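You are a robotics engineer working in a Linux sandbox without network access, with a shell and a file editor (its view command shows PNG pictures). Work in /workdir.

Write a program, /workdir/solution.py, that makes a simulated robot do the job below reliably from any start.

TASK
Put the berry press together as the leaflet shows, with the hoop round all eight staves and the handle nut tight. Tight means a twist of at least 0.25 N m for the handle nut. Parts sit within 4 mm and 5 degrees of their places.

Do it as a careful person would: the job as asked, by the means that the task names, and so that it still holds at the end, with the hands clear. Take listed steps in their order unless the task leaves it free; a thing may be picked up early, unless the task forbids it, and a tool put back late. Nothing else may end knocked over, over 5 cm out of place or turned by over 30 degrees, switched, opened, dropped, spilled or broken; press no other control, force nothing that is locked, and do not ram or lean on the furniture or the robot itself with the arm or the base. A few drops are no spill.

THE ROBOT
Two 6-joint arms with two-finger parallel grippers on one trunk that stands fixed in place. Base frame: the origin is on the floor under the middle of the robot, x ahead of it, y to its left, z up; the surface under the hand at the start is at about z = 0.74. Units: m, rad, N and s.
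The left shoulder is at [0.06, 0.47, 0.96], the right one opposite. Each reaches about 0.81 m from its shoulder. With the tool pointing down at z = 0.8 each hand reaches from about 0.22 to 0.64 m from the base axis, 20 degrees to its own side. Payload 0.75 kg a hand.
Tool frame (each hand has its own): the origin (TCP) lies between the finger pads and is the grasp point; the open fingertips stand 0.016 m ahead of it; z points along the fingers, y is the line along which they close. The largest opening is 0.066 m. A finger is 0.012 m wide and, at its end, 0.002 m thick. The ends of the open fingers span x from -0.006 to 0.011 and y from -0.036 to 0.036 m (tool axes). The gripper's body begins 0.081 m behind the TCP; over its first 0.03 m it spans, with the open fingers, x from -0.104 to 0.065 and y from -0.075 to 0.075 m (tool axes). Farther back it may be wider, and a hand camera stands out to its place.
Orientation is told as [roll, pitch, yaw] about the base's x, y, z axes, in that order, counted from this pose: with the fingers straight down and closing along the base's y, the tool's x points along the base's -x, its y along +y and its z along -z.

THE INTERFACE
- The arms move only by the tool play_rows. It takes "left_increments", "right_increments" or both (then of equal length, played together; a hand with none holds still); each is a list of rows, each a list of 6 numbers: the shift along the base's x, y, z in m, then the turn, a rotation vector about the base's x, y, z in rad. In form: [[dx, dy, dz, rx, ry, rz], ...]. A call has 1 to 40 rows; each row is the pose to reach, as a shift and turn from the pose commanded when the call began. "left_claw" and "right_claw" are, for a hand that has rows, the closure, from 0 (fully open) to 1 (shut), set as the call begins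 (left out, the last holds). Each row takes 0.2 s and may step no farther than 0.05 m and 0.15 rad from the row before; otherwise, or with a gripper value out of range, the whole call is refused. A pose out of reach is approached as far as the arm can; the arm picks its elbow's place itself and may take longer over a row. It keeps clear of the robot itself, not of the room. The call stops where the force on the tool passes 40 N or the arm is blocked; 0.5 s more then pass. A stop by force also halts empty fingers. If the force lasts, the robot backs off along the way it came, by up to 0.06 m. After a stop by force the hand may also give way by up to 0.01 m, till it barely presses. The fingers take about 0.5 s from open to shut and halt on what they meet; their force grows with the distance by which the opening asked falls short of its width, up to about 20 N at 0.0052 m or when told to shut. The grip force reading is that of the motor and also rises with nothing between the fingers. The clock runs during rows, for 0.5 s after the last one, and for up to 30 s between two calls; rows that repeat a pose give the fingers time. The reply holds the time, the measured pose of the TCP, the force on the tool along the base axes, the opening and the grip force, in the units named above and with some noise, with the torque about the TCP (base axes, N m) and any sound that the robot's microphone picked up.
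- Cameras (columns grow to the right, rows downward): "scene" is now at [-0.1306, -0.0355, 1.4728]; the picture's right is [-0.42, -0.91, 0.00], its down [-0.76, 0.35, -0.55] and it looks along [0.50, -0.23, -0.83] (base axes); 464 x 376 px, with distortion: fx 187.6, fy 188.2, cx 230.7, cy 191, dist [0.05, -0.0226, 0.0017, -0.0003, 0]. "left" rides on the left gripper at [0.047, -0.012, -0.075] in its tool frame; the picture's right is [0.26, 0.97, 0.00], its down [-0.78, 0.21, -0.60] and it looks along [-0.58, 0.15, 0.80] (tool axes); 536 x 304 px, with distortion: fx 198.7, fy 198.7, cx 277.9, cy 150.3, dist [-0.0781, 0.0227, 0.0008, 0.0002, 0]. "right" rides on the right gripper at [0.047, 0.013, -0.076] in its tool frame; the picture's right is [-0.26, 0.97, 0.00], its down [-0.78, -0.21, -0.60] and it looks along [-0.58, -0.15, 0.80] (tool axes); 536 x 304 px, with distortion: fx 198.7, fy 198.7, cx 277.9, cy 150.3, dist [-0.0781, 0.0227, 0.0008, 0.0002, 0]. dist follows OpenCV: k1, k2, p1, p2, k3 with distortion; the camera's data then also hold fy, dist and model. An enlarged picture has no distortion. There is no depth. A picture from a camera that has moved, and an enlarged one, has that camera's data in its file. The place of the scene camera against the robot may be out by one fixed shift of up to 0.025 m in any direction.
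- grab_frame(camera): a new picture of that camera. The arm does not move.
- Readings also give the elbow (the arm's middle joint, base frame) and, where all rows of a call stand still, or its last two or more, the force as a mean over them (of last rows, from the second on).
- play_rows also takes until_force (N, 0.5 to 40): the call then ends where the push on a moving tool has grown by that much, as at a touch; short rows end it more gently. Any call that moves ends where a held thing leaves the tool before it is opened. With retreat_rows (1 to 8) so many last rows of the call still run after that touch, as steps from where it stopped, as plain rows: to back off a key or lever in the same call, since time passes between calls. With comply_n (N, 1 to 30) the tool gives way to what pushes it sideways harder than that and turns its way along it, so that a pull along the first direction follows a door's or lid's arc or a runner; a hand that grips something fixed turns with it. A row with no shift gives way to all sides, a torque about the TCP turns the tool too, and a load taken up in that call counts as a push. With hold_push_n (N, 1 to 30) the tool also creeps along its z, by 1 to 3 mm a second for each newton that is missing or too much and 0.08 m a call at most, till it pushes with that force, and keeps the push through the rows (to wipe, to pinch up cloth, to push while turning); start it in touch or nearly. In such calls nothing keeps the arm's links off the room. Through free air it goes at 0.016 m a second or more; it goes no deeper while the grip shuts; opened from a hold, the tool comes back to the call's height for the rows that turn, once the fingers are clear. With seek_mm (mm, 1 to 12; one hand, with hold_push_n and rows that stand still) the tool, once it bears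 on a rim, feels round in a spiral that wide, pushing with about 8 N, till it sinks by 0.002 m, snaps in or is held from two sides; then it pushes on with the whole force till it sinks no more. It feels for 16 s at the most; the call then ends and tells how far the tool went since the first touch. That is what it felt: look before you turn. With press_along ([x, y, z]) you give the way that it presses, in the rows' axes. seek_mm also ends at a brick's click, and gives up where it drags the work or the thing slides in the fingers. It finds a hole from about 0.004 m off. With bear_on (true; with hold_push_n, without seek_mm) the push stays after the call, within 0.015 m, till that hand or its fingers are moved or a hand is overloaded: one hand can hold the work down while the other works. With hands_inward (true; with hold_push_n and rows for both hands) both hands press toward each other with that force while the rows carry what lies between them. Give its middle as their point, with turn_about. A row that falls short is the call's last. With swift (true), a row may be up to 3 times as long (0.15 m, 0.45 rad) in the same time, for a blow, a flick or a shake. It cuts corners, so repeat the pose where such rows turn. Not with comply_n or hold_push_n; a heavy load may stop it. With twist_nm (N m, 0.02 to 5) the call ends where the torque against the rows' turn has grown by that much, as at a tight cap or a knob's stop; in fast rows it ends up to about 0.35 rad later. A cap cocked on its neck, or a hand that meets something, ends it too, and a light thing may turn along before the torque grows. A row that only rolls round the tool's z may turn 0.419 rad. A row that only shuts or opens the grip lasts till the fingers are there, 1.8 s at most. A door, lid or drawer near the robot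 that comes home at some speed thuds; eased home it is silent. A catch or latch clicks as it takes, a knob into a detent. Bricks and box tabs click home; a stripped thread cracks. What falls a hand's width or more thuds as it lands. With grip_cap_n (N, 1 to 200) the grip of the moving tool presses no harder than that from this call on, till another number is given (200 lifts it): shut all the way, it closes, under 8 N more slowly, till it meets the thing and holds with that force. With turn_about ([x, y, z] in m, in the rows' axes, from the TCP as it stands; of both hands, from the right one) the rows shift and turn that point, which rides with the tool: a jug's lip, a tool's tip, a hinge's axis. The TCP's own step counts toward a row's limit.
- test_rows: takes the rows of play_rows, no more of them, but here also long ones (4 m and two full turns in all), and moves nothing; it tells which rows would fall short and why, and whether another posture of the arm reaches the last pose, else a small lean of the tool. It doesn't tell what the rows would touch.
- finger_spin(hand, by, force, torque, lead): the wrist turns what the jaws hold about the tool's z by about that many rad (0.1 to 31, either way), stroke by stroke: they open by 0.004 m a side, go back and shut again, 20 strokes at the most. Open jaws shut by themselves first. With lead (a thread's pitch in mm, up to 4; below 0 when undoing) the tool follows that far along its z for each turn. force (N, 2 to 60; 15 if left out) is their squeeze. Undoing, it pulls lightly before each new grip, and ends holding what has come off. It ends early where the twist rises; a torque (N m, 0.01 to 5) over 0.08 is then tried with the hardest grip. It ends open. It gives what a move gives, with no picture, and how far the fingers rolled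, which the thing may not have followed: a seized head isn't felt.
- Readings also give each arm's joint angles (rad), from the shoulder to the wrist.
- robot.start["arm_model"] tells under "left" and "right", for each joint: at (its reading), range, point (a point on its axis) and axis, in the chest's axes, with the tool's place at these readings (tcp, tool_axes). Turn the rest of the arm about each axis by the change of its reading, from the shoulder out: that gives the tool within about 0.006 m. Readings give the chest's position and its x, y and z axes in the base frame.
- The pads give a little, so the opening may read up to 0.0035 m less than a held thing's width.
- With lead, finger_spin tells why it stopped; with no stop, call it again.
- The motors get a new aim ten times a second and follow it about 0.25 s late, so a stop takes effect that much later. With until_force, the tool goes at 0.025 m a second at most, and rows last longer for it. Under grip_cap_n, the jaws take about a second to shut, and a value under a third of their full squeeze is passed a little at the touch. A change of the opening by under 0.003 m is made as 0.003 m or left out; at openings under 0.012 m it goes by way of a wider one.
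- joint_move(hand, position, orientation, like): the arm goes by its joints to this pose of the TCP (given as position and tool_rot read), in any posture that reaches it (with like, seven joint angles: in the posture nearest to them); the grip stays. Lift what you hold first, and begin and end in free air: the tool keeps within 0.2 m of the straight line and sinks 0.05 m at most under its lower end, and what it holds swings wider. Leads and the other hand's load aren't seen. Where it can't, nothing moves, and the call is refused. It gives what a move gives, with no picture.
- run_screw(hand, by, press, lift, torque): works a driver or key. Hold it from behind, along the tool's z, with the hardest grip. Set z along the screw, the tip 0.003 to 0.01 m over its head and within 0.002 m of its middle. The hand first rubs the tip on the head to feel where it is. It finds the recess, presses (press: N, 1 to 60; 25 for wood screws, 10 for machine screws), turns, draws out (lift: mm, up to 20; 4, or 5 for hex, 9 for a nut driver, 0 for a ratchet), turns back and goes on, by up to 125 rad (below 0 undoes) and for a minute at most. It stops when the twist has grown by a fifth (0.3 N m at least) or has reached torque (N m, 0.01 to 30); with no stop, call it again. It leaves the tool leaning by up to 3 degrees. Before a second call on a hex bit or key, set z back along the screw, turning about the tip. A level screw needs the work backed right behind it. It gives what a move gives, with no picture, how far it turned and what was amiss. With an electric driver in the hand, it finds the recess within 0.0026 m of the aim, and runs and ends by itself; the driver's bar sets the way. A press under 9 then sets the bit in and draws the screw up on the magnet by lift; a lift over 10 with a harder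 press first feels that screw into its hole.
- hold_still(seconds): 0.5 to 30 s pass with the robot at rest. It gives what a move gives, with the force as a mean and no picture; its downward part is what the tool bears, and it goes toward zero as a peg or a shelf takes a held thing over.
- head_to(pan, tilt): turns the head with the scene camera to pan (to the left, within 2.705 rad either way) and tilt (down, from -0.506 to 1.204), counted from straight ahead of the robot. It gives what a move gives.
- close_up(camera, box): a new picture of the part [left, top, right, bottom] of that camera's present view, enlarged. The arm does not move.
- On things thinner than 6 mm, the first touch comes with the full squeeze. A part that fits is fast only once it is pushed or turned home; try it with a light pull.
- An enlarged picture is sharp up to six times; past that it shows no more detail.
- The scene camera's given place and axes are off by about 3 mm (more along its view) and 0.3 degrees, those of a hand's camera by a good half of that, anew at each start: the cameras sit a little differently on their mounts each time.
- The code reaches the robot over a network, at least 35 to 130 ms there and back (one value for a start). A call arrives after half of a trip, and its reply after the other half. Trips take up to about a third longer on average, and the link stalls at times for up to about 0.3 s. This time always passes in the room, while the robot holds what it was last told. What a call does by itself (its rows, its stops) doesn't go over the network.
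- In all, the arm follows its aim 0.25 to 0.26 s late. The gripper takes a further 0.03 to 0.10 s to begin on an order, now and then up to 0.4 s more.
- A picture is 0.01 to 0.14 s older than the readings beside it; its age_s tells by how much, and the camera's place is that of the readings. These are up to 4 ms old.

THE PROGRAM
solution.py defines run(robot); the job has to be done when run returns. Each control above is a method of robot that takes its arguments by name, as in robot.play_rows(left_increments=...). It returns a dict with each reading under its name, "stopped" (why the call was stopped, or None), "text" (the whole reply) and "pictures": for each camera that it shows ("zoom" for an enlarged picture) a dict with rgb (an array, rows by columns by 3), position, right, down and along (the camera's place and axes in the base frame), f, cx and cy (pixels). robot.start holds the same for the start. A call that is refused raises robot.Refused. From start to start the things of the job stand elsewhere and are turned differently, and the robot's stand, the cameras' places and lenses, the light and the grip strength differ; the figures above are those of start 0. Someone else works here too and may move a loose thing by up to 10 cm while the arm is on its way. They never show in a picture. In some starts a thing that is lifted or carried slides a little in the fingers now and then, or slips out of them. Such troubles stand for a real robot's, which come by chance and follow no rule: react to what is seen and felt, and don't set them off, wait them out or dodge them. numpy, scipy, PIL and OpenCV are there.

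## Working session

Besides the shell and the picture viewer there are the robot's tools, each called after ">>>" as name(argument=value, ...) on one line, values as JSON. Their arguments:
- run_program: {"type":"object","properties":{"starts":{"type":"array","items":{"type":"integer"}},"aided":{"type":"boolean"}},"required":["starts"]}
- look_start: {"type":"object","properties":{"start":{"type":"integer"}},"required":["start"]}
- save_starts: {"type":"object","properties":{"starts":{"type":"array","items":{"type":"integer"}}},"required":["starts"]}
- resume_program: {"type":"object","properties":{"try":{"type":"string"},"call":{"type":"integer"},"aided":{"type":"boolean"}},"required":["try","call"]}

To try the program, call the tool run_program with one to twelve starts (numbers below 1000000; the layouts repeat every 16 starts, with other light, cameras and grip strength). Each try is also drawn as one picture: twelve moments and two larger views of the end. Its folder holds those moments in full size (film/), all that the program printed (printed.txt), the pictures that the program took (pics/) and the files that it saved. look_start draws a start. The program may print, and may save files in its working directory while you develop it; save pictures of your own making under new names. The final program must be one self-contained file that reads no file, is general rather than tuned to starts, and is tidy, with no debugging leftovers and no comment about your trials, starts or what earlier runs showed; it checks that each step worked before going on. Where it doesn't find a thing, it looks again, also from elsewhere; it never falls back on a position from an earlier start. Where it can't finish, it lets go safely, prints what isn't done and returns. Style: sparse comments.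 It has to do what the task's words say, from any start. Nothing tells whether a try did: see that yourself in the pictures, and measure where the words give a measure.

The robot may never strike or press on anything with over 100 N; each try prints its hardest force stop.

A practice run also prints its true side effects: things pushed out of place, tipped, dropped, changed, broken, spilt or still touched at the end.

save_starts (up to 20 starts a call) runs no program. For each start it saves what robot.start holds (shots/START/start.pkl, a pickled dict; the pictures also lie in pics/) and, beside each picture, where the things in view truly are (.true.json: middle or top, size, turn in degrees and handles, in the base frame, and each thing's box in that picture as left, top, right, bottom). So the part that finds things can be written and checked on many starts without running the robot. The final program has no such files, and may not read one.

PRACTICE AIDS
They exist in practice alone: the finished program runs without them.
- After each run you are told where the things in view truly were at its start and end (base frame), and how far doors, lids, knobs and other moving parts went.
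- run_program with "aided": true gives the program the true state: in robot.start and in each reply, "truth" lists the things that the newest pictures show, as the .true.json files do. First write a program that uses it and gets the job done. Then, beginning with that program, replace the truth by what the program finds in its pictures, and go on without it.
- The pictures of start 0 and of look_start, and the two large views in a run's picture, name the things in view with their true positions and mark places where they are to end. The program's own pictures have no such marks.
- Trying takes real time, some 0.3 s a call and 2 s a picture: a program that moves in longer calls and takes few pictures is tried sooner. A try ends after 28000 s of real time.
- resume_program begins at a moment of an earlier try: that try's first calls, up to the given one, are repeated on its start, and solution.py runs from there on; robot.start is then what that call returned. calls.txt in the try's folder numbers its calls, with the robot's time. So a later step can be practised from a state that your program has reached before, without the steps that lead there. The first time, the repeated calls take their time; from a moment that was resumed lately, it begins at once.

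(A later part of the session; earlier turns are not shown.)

View /workdir/pics/m.png

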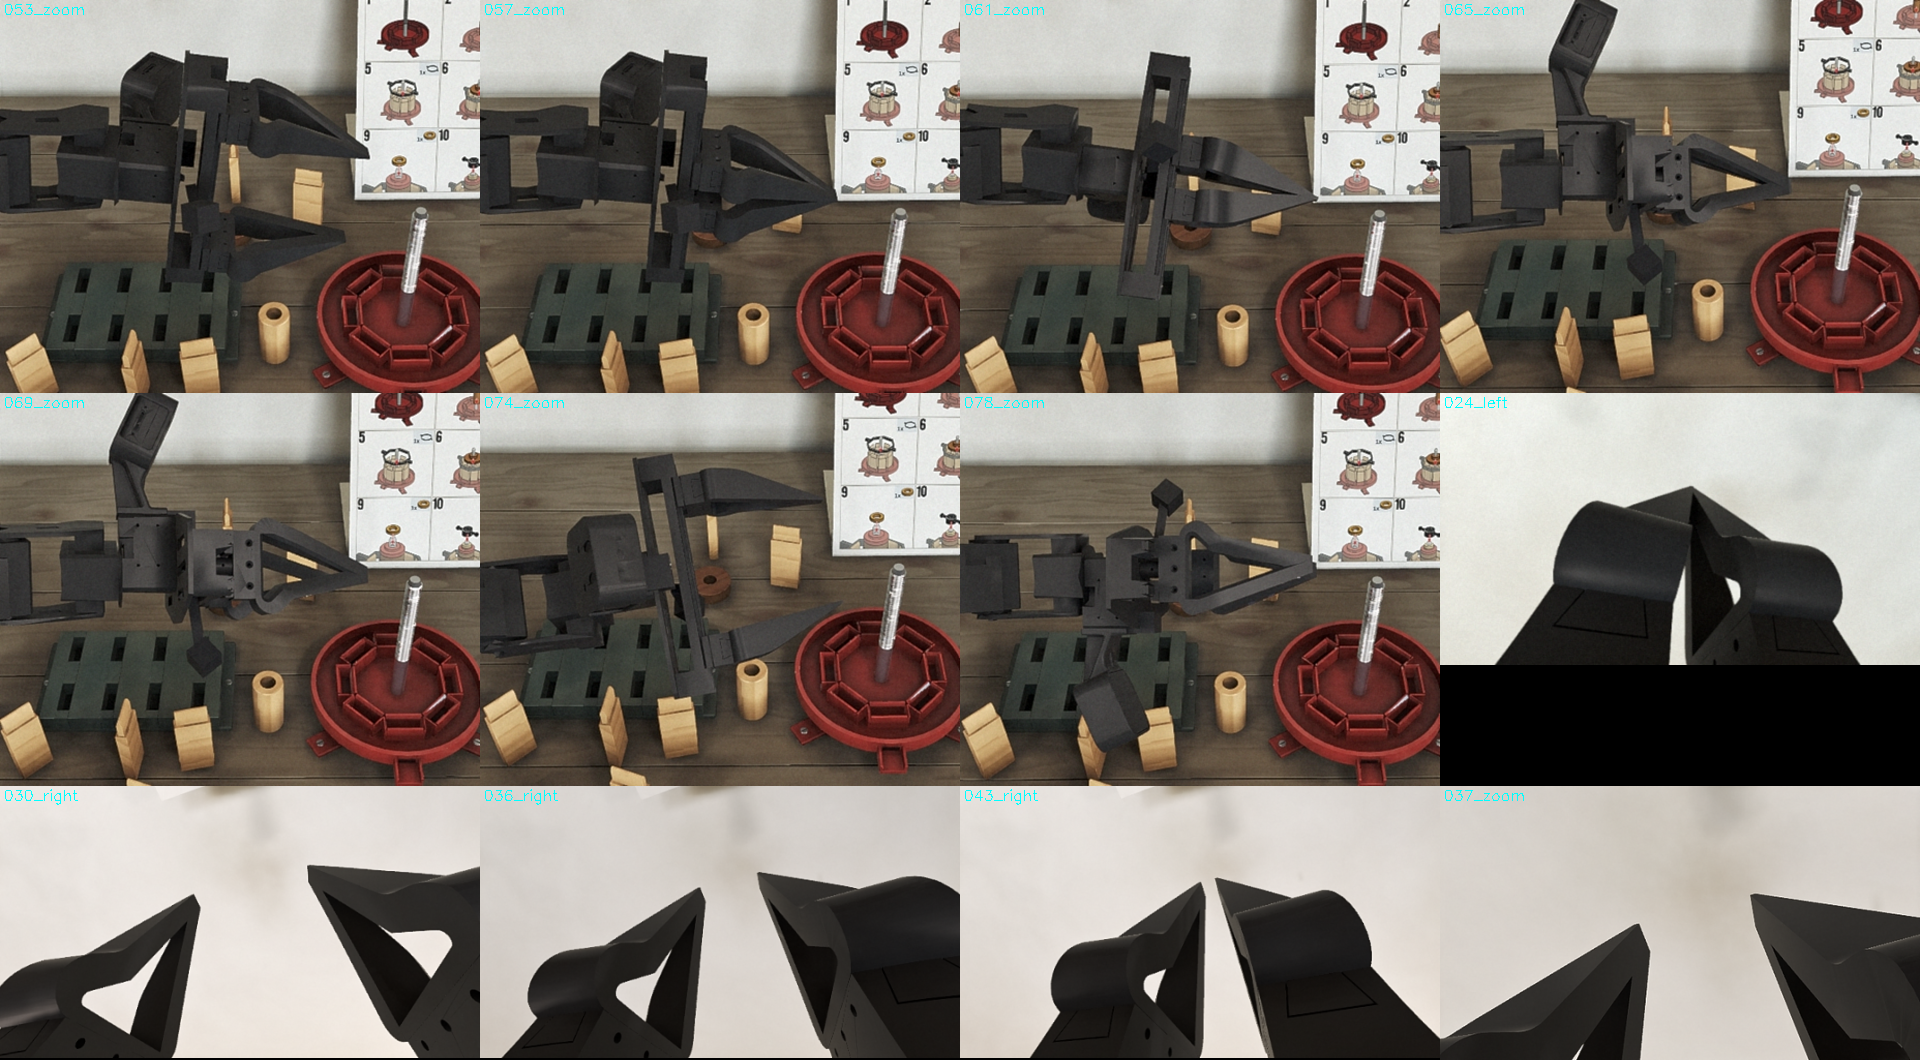

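View /workdir/pics/a.png

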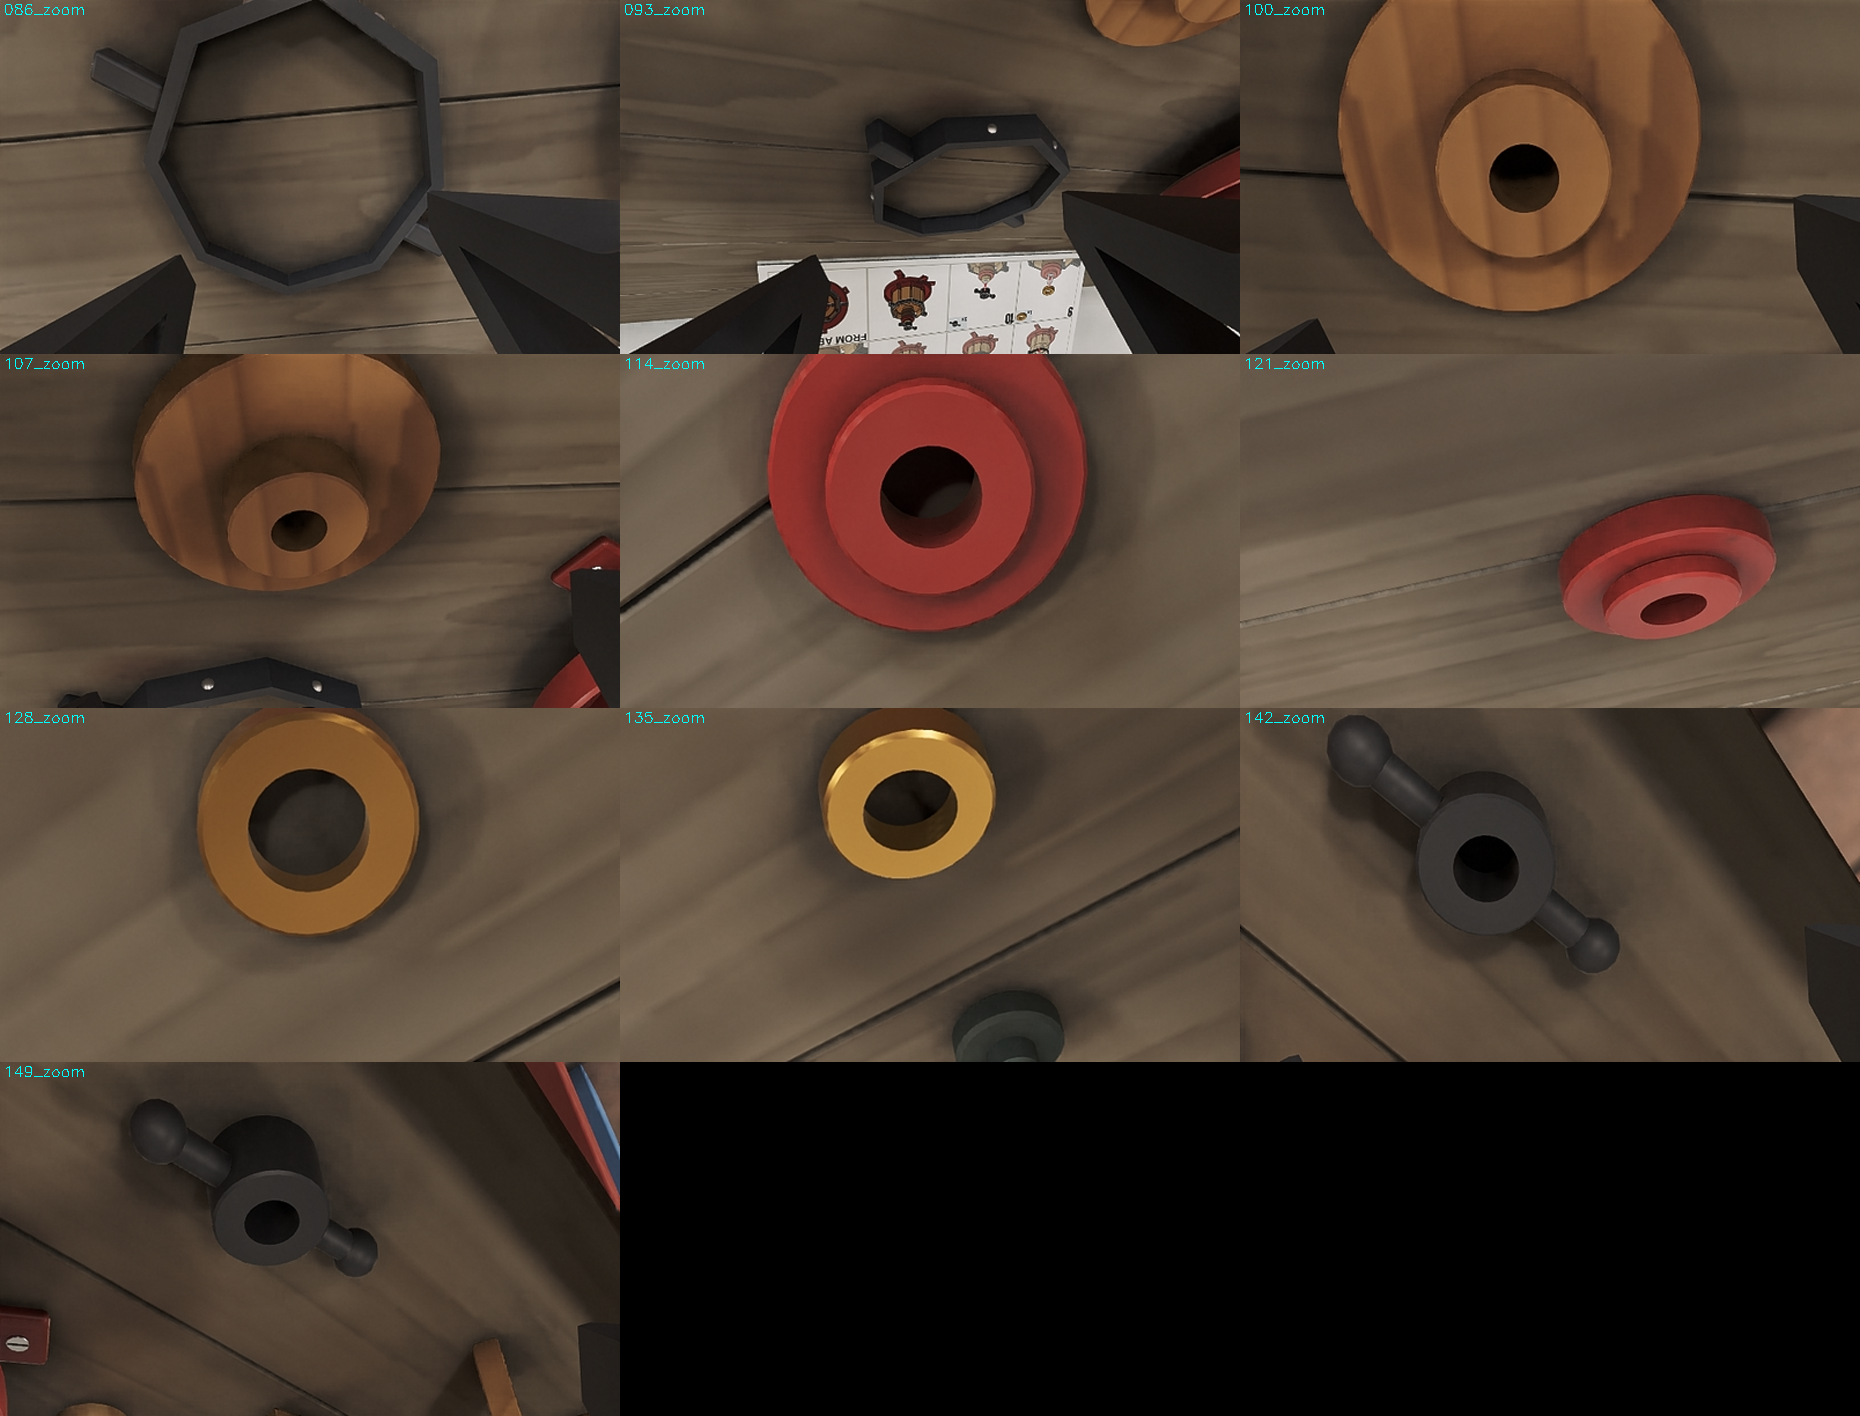

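```bash
cd /workdir; ls; ls dev runs; cat dev/xlib.py
```

```text
dev
pics
runs
shots
solution.py
start0
tab.py
dev:
an1.py
an2.py
an3.py
bundle.pkl
e1.py
e2.py
e3.py
e4.py
geo_base.py
geo_base2.py
load.py
mont.py
xlib.py

runs:
002_start1
003_start2
004_start2
005_start0
005_start1
005_start2
005_start3
005_start4
005_start5
005_start6
005_start7
006_start10
006_start11
006_start12
006_start13
006_start14
006_start15
006_start8
006_start9
007_start4
007_start8
008_start8
import numpy as np, pickle, time, cv2
from scipy.spatial.transform import Rotation as Ro
R0=np.diag([-1.,1,-1])
def rpy2R(a): return Ro.from_euler('xyz',a).as_matrix()@R0
def R2rpy(R): return Ro.from_matrix(R@R0).as_euler('xyz')
def rv(R): return Ro.from_matrix(R).as_rotvec()
def ex(v): return Ro.from_rotvec(v).as_matrix()
def project(p,X):
    X=np.atleast_2d(X)-p['position']
    x,y,z=X@p['right'],X@p['down'],X@p['along']
    x,y=x/z,y/z
    if 'dist' in p:
        k1,k2,p1,p2,k3=p['dist'];r2=x*x+y*y;g=1+k1*r2+k2*r2*r2+k3*r2**3
        x,y=x*g+2*p1*x*y+p2*(r2+2*x*x),y*g+p1*(r2+2*y*y)+2*p2*x*y
    return np.c_[p['f']*x+p['cx'],p.get('fy',p['f'])*y+p['cy']]
class X:
    def __init__(s,robot):
        s.r=robot;s.last=robot.start;s.log=[]
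        s.cmd={h:(np.array(s.last[h+'_position']),rpy2R(s.last[h+'_tool_rot'])) for h in('left','right')}
    def call(s,name,tag=None,**k):
        t=time.time()
        r=getattr(s.r,name)(**k)
        if 'clock' in r: s.last=r
        d={a:b for a,b in r.items() if a!='pictures'}
        d['pictures']={c:{a:b for a,b in p.items() if a!='rgb'} for c,p in r.get('pictures',{}).items()}
        d.update(name=name,tag=tag,args=k,real=time.time()-t,cmd=dict(s.cmd))
        s.log.append(d)
        return r
    def pose(s,h): return np.array(s.last[h+'_position']),rpy2R(s.last[h+'_tool_rot'])
    def go(s,h,p,R,v=0.04,w=0.14,hold=0,**k):
        p0,Rc=s.cmd[h];d=np.array(p)-p0;a=rv(R@Rc.T)
        n=int(max(1,np.ceil(np.linalg.norm(d)/v),np.ceil(np.linalg.norm(a)/w)))
        rows=[list(np.r_[d,a]*(i+1)/n) for i in range(n)]
        rows+=[rows[-1]]*hold
        s.cmd[h]=(np.array(p,float),R)
        if 'claw' in k: k[h+'_claw']=k.pop('claw')
        r=s.call('play_rows',**{h+'_increments':[[float(x) for x in q] for q in rows]},**k)
        pm,Rm=s.pose(h)
        if getattr(s,'verbose',0): print(h,'to',np.round(p,3),np.round(R2rpy(R),2),'err mm',np.round((pm-p)*1e3,1),'deg',np.round(np.degrees(rv(Rm@R.T)),1),'F',r[h+'_contact_force'],r['stopped'],'t',r['clock'],'real %.1f'%s.log[-1]['real'])
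        return r
    def save(s): pickle.dump(s.log,open('log.pkl','wb'))
    def zoom(s,cam,full,P,half,tag=None):
        u=project(full,P)[0];H,W=full['rgb'].shape[:2]
        hx=half;hy=half*H/W
        u=np.clip(u,[hx,hy],[W-hx,H-hy])
        return s.call('close_up',tag=tag,camera=cam,box=[float(x) for x in(u[0]-hx,u[1]-hy,u[0]+hx,u[1]+hy)])
CAMP={'left':np.array([0.047,-0.012,-0.075]),'right':np.array([0.047,0.013,-0.076])}
CAMA={'left':np.array([-0.58,0.15,0.80]),'right':np.array([-0.58,-0.15,0.80])}
def lookpose(h,T,dist,rpy):
    R=rpy2R(rpy);return np.array(T)-R@(CAMP[h]+dist*CAMA[h]),R
def Rz(a): c,s=np.cos(a),np.sin(a);return np.array([[c,-s,0],[s,c,0],[0,0,1.]])
def Ry(a): c,s=np.cos(a),np.sin(a);return np.array([[c,0,s],[0,1.,0],[-s,0,c]])
def Rx(a): c,s=np.cos(a),np.sin(a);return np.array([[1.,0,0],[0,c,-s],[0,s,c]])
SH={'left':np.array([0.06,0.47,0.96]),'right':np.array([0.06,-0.47,0.96])}
LO=np.array([-3.054,-1.815,0.035,-3.054,-1.833,-3.054]);HI=np.array([3.054,1.222,3.107,3.054,2.199,3.054])
def qread(r,h):
    q=np.array(r[h+'_joint angles'])[[0,1,3,4,5,6]]
    return q*([-1,1,1,-1,1,-1] if h=='left' else 1)
def fk(h,q):
    R=Rz(q[0])@Ry(q[1]);e=SH[h]+R@[0.06,0,0.3];R=R@Ry(q[2]);w=e+R@[0,0,0.3]
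    R=R@Rz(q[3])@Ry(q[4])@Rz(q[5]);return w+0.2*R[:,2],R
def ik(h,p,R):
    w=p-0.2*R[:,2]-SH[h];q1=np.arctan2(w[1],w[0]);r=np.hypot(w[0],w[1]);d=np.hypot(r,w[2])
    a=np.hypot(0.06,0.3);b=0.3
    c=(a*a+d*d-b*b)/(2*a*d)
    if abs(c)>1: return None
    up=np.arctan2(r,w[2])-np.arccos(c);q2=up-np.arctan2(0.06,0.3)
    fo=np.arctan2(r-a*np.sin(up),w[2]-a*np.cos(up));q3=fo-q2
    M=(Rz(q1)@Ry(fo)).T@R
    return np.array([q1,q2,q3,np.arctan2(M[1,2],M[0,2]),np.arccos(np.clip(M[2,2],-1,1)),np.arctan2(M[2,1],-M[2,0])])
def okq(q,m=0.1): return q is not None and (q>LO+m).all() and (q<HI-m).all() and q[2]>0.45 and q[4]>0.3 and abs(q[3])<1.7
def pathok(h,a,b):
    prev=None
    for t in np.linspace(0,1,15):
        q=ik(h,a[0]+(b[0]-a[0])*t,ex(rv(b[1]@a[1].T)*t)@a[1])
        if not okq(q,0.05) or (prev is not None and np.abs(q-prev).max()>1): return False
        prev=q
    return True
```

```bash
cd /workdir; cat dev/geo_base.py; cat dev/load.py dev/mont.py; cat dev/an3.py
```

```text
import sys;sys.path.insert(0,'/workdir/dev')
from xlib import *;from load import load;from mont import mont
from scipy.optimize import least_squares
from scipy import ndimage as ni
G0=dict(R=0.100,Ri=0.095,zr=0.048,zb=0.028,ro=0.069,ri=0.050,w=0.021,zp=0.052,rs=0.008,zs=0.215,rt=0.0055,zt=0.222,sw=0.014,sx=0.128,sz=0.04,fr=0.125,fw=0.015,fz=0.005)
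def curves(g,c):
    """points, tangents, inward dirs, kind; c = camera in base frame"""
    P=[];T=[];I=[];K=[]
    def add(p,t,i,k):
        n=len(p);P.append(p);T.append(np.broadcast_to(t,(n,3)));I.append(np.broadcast_to(i,(n,3)));K.extend([k]*n)
    def circ(r,z,n,sg,k):
        a=np.arange(n)*2*np.pi/n;e=np.c_[np.cos(a),np.sin(a),0*a];add(e*r+[0,0,z],np.c_[-e[:,1],e[:,0],0*a],e*sg,k)
    def seg(a,b,n,i,k,R=np.eye(3)):
        a,b=R@a,R@b;t=np.linspace(.15,.85,n)[:,None];add(a+(b-a)*t,(b-a)/np.linalg.norm(b-a),R@i,k)
    circ(g['R'],g['zr'],90,-1,'rim');circ(g['Ri'],g['zr'],90,1,'b');circ(g['R'],g['zb'],90,-1,'bot');circ(g['rt'],g['zt'],12,-1,'u')
    for k in range(8):
        R=Rz(k*np.pi/4);z=g['zp'];w=g['w']
        seg([g['ro'],-w,z],[g['ro'],w,z],8,[-1,0,0],'b',R);seg([g['ri'],-w,z],[g['ri'],w,z],8,[1,0,0],'b',R)
        for s in(-1,1): seg([g['ri']+.005,s*w,z],[g['ro'],s*w,z],3,[0,-s,0],'b',R)
    d=np.r_[c[:2],0];d/=np.linalg.norm(d);t=np.array([-d[1],d[0],0]);al=np.arcsin(min(g['rs']/np.hypot(*c[:2]),1))
    for s in(-1,1):
        e=s*t*np.cos(al)+d*np.sin(al);seg(e*g['rs']+[0,0,.09],e*g['rs']+[0,0,.22],24,-s*t,'scr')
        seg([-g['R'],s*g['sw'],g['sz']],[-g['sx'],s*g['sw'],g['sz']],5,[0,-s,0],'r')
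    for k in range(3):
        R=Rz(k*2*np.pi/3)
        for s in(-1,1): seg([0.1,s*g['fw'],g['fz']],[g['fr'],s*g['fw'],g['fz']],4,[0,-s,0],'foot',R)
        seg([g['fr'],-g['fw'],g['fz']],[g['fr'],g['fw'],g['fz']],5,[-1,0,0],'foot',R)
    return np.vstack(P),np.vstack(T),np.vstack(I),np.array(K)
def camof(p): return np.array([p['right'],p['down'],p['along']]).T,p['position']
def proj(p,R,t,P):
    Y=(P-t)@R;return Y[:,:2]/Y[:,2:]*p['f']+[p['cx'],p['cy']]
def chans(p):
    if 'ch' not in p:
        im=ni.gaussian_filter(p['rgb'].astype(np.float32),(.7,.7,0))+6
        p['ch']=(np.log(im[...,0]/im[...,1]),np.log(im.sum(2)),im)
    return p['ch']
def vis(g,P,K,c,I):
    v=np.ones(len(P),bool);front=((c-P)[:,:2]*P[:,:2]).sum(1)>0
    v[(K=='bot')&~front]=False
    t=(g['zb']-P[:,2])/(c[2]-P[:,2]);Q=P+(c-P)*t[:,None];t=(g['zr']-P[:,2])/(c[2]-P[:,2]);Q2=P+(c-P)*t[:,None]
    v[(K=='foot')&((np.hypot(*Q[:,:2].T)<g['R']+.003)|(np.hypot(*Q2[:,:2].T)<g['R']+.003))]=False
    return v,front
def measure(p,g,R,t,L,sig):
    P,T,I,K=curves(g,t);v,front=vis(g,P,K,t,I)
    u=proj(p,R,t,P);d=proj(p,R,t,P+T*1e-4)-u;n=np.c_[-d[:,1],d[:,0]];n/=np.linalg.norm(n,axis=1)[:,None]
    ins=I+np.where((K=='bot')[:,None],[0,0,1.],0)
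    n*=-np.sign(((proj(p,R,t,P+ins*1e-4)-u)*n).sum(1))[:,None]
    s=np.arange(-L,L+.01,.25);U=u[:,None]+n[:,None]*s[:,None]
    red,lum,im=chans(p)
    f=lambda a:ni.map_coordinates(a,[U[...,1],U[...,0]],order=1,mode='nearest')
    gr=-np.gradient(f(red),s,axis=1);l=np.exp(f(lum));gl=-np.gradient(l,s,axis=1)/l.mean(1)[:,None]
    gg=np.abs(np.gradient(f(im[...,1]),s,axis=1))/f(im[...,1]).mean(1)[:,None]
    isr=np.isin(K,['r','bot','foot'])|((K=='rim')&~front)
    sc=np.where(isr[:,None],gr,np.where(np.isin(K,['u','scr'])[:,None],gg,gl))
    sc=np.maximum(sc,0);pk=np.zeros_like(sc);pk[:,1:-1]=np.where((sc[:,1:-1]>=sc[:,2:])&(sc[:,1:-1]>sc[:,:-2]),sc[:,1:-1],0)
    w=np.minimum(pk,.25)*np.exp(-.5*(s/sig)**2);j=w.argmax(1);i=np.arange(len(P))
    H,W=red.shape;v&=(u[:,0]>2)&(u[:,0]<W-3)&(u[:,1]>2)&(u[:,1]<H-3)&(pk[i,j]>0.03)
    return dict(v=v,n=n,tg=u+n*s[j][:,None],w=np.minimum(pk[i,j],.15)/.15,K=K)
def resid(p,g,R,t,m):
    P=curves(g,t)[0];return (((proj(p,R,t,P)-m['tg'])*m['n']).sum(1)*m['w'])[m['v']]
def upd(R,t,x):
    c=np.array([0,0,.06]);Q=ex(x[:3]);return Q@R,Q@(t-c)+c+x[3:]
def fitview(p,g,R,t,sigs=(12,8,8,5,5,3,3,2,1.5,1.5),pw=3):
    for sg in sigs:
        m=measure(p,g,R,t,int(2.2*sg+1),sg)
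        x=least_squares(lambda x:np.r_[resid(p,g,*upd(R,t,x),m),x[:3]*pw*sg*10,x[3:]*sg*30],np.zeros(6),loss='cauchy',f_scale=sg/3,x_scale=.01,max_nfev=6).x
        R,t=upd(R,t,x)
    r=resid(p,g,R,t,m);return R,t,(np.abs(r)<0.8).sum(),m
def coarse(p,g,R,t,S=70):
    red=np.clip((chans(p)[0]-0.5)*5,-1,1)
    a=np.linspace(0,6.28,40);P=np.vstack([np.c_[np.cos(a)*.1,np.sin(a)*.1,0*a+z] for z in(g['zr'],g['zb'])])
    u=proj(p,R,t,P);M=np.zeros((red.shape[0]+2*S,red.shape[1]+2*S),np.float32);cv2.fillConvexPoly(M,cv2.convexHull((u+S).astype(np.int32)),1)
    C=cv2.matchTemplate(M,red.astype(np.float32),cv2.TM_CCORR);j,i=np.unravel_index(C.argmax(),C.shape)
    d=np.array([S-i,S-j]);u0=u.mean(0)-[p['cx'],p['cy']]
    a=np.r_[u0,p['f']];b=np.r_[u0+d,p['f']];a/=np.linalg.norm(a);b/=np.linalg.norm(b)
    return R@ex(np.cross(b,a)),t
def draw(p,g,R,t,k=3):
    im=cv2.resize(p['rgb'][...,::-1],None,fx=k,fy=k,interpolation=cv2.INTER_CUBIC)
    P,T,I,K=curves(g,t);v,_=vis(g,P,K,t,I);U=(proj(p,R,t,P[v])+.5)*k-.5
    for u in U: cv2.circle(im,tuple(int(a) for a in np.round(u*16)),16,(0,255,0),-1,shift=4)
    c=((U.min(0)+U.max(0))/2).astype(int);h=int(np.ptp(U,axis=0).max()/2+20);im=np.pad(im,((h,h),(h,h),(0,0)))
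    return im[c[1]:c[1]+2*h,c[0]:c[0]+2*h]
def scenefit(p,g):
    R,t=camof(p);red=chans(p)[0]>0.55;lb,n=ni.label(ni.binary_opening(red,iterations=2));k=np.argmax(np.bincount(lb.ravel())[1:])+1
    v,u=ni.center_of_mass(ni.binary_fill_holes(lb==k));ray=R@[u-p['cx'],v-p['cy'],p['f']];B=t+ray*(0.74+g['zr']-.01-t[2])/ray[2];B[2]=.74
    x=np.r_[B[:2],0.]
    cam=lambda x:(Rz(-x[2])@R,Rz(-x[2])@(t-[x[0],x[1],.74]))
    for sg in(12,8,8,5,5,3,3,2,2,1.5,1.5):
        m=measure(p,g,*cam(x),int(2.2*sg+1),sg)
        x=least_squares(lambda x:resid(p,g,*cam(x),m),x,loss='cauchy',f_scale=sg/3,x_scale=.01,max_nfev=6).x
    return x,cam(x)
if __name__=='__main__':
    L=load('/workdir/runs/007_start8');g=G0
    p=[d for d in L if d['tag']=='base'][0]['pictures']['zoom']
    B,(R,t)=scenefit(p,g);print(B);ims=[draw(p,g,R,t)]
    Z=[d['pictures']['zoom'] for d in L if d['tag'] in('left','right')]
    for p in [Z[i] for i in(0,1,9,30,33)]:
        R,t=camof(p);R,t=Rz(-B[2])@R,Rz(-B[2])@(t-[B[0],B[1],.74])
        R,t=coarse(p,g,R,t);R,t,n,m=fitview(p,g,R,t);print(n);ims.append(draw(p,g,R,t))
    mont(ims,'/workdir/pics/m.png',3,640)
import pickle,glob,cv2,numpy as np,json,os
def load(run):
    """calls of a run, with the pictures put back in"""
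    L=pickle.load(open(run+'/log.pkl','rb'))
    files=[f for f in sorted(glob.glob(run+'/pics/*.png'),key=lambda f:int(os.path.basename(f).split('_')[0])) if not os.path.basename(f).startswith('000')]
    i=0
    for d in L:
        for c,p in d['pictures'].items():
            while True:
                j=json.load(open(files[i][:-4]+'.json'))
                if files[i].endswith(c+'.png') and abs(j['f']-p['f'])<1e-3 and np.allclose(j['position'],p['position'],atol=2e-4): break
                i+=1
            p['rgb']=cv2.imread(files[i])[...,::-1].copy();p['file']=files[i];i+=1
    return L
import sys,cv2,numpy as np,os
def mont(files,out,cols=3,w=536,lab=True):
    ims=[]
    for f in files:
        im=cv2.imread(f) if isinstance(f,str) else f
        s=w/im.shape[1];im=cv2.resize(im,(w,int(round(im.shape[0]*s))),interpolation=cv2.INTER_CUBIC if s>1 else cv2.INTER_AREA)
        if lab and isinstance(f,str): cv2.putText(im,os.path.basename(f)[:-4],(3,14),0,0.5,(255,255,0),1)
        ims.append(im)
    rows=[]
    for i in range(0,len(ims),cols):
        r=ims[i:i+cols];h=max(a.shape[0] for a in r)
        r=[np.pad(a,((0,h-a.shape[0]),(0,0),(0,0))) for a in r]+[np.zeros((h,w,3),np.uint8)]*(cols-len(r))
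        rows.append(np.hstack(r))
    cv2.imwrite(out,np.vstack(rows))
if __name__=='__main__':
    mont(sys.argv[3:],'/workdir/pics/m.png',int(sys.argv[1]),int(sys.argv[2]))
from an2 import *
import an2
use=['off','world','tool','trot','wrot']
for k in [list(DD)[i] for i in (0,2,3)]:
    def unp(x):
        P={a:np.zeros(n) for a,n in groups.items()};i=0
        for a in use: P[a]=x[i:i+groups[a]];i+=groups[a]
        return P
    f=lambda x:np.array([lg(Ta,model(k[1],q,Tr,tau,unp(x))) for q,Tr,Ta,tau in DD[k]])
    x=least_squares(lambda x:np.r_[(f(x)*[1,1,1,5,5,5]).ravel(),x*np.concatenate([np.full(groups[a],dict(world=.02,tool=.2,wrot=1,trot=.3).get(a,.1)) for a in use])],np.zeros(18),loss='cauchy').x
    print(k)
    for (q,Tr,Ta,tau),r in zip(DD[k],f(x)):
        A,P,R,t=chain(k[1],q);J=np.vstack([np.cross(A,t-P).T*1e3*np.pi/180,A.T*5])
        dq=np.linalg.solve(J.T@J+np.eye(6)*.5,J.T@(r*[1,1,1,5,5,5]))
        if np.abs(dq[3:]).max()>0.17 or k==list(DD)[0]: print(q[3:],tau[3:],dq,r)
```

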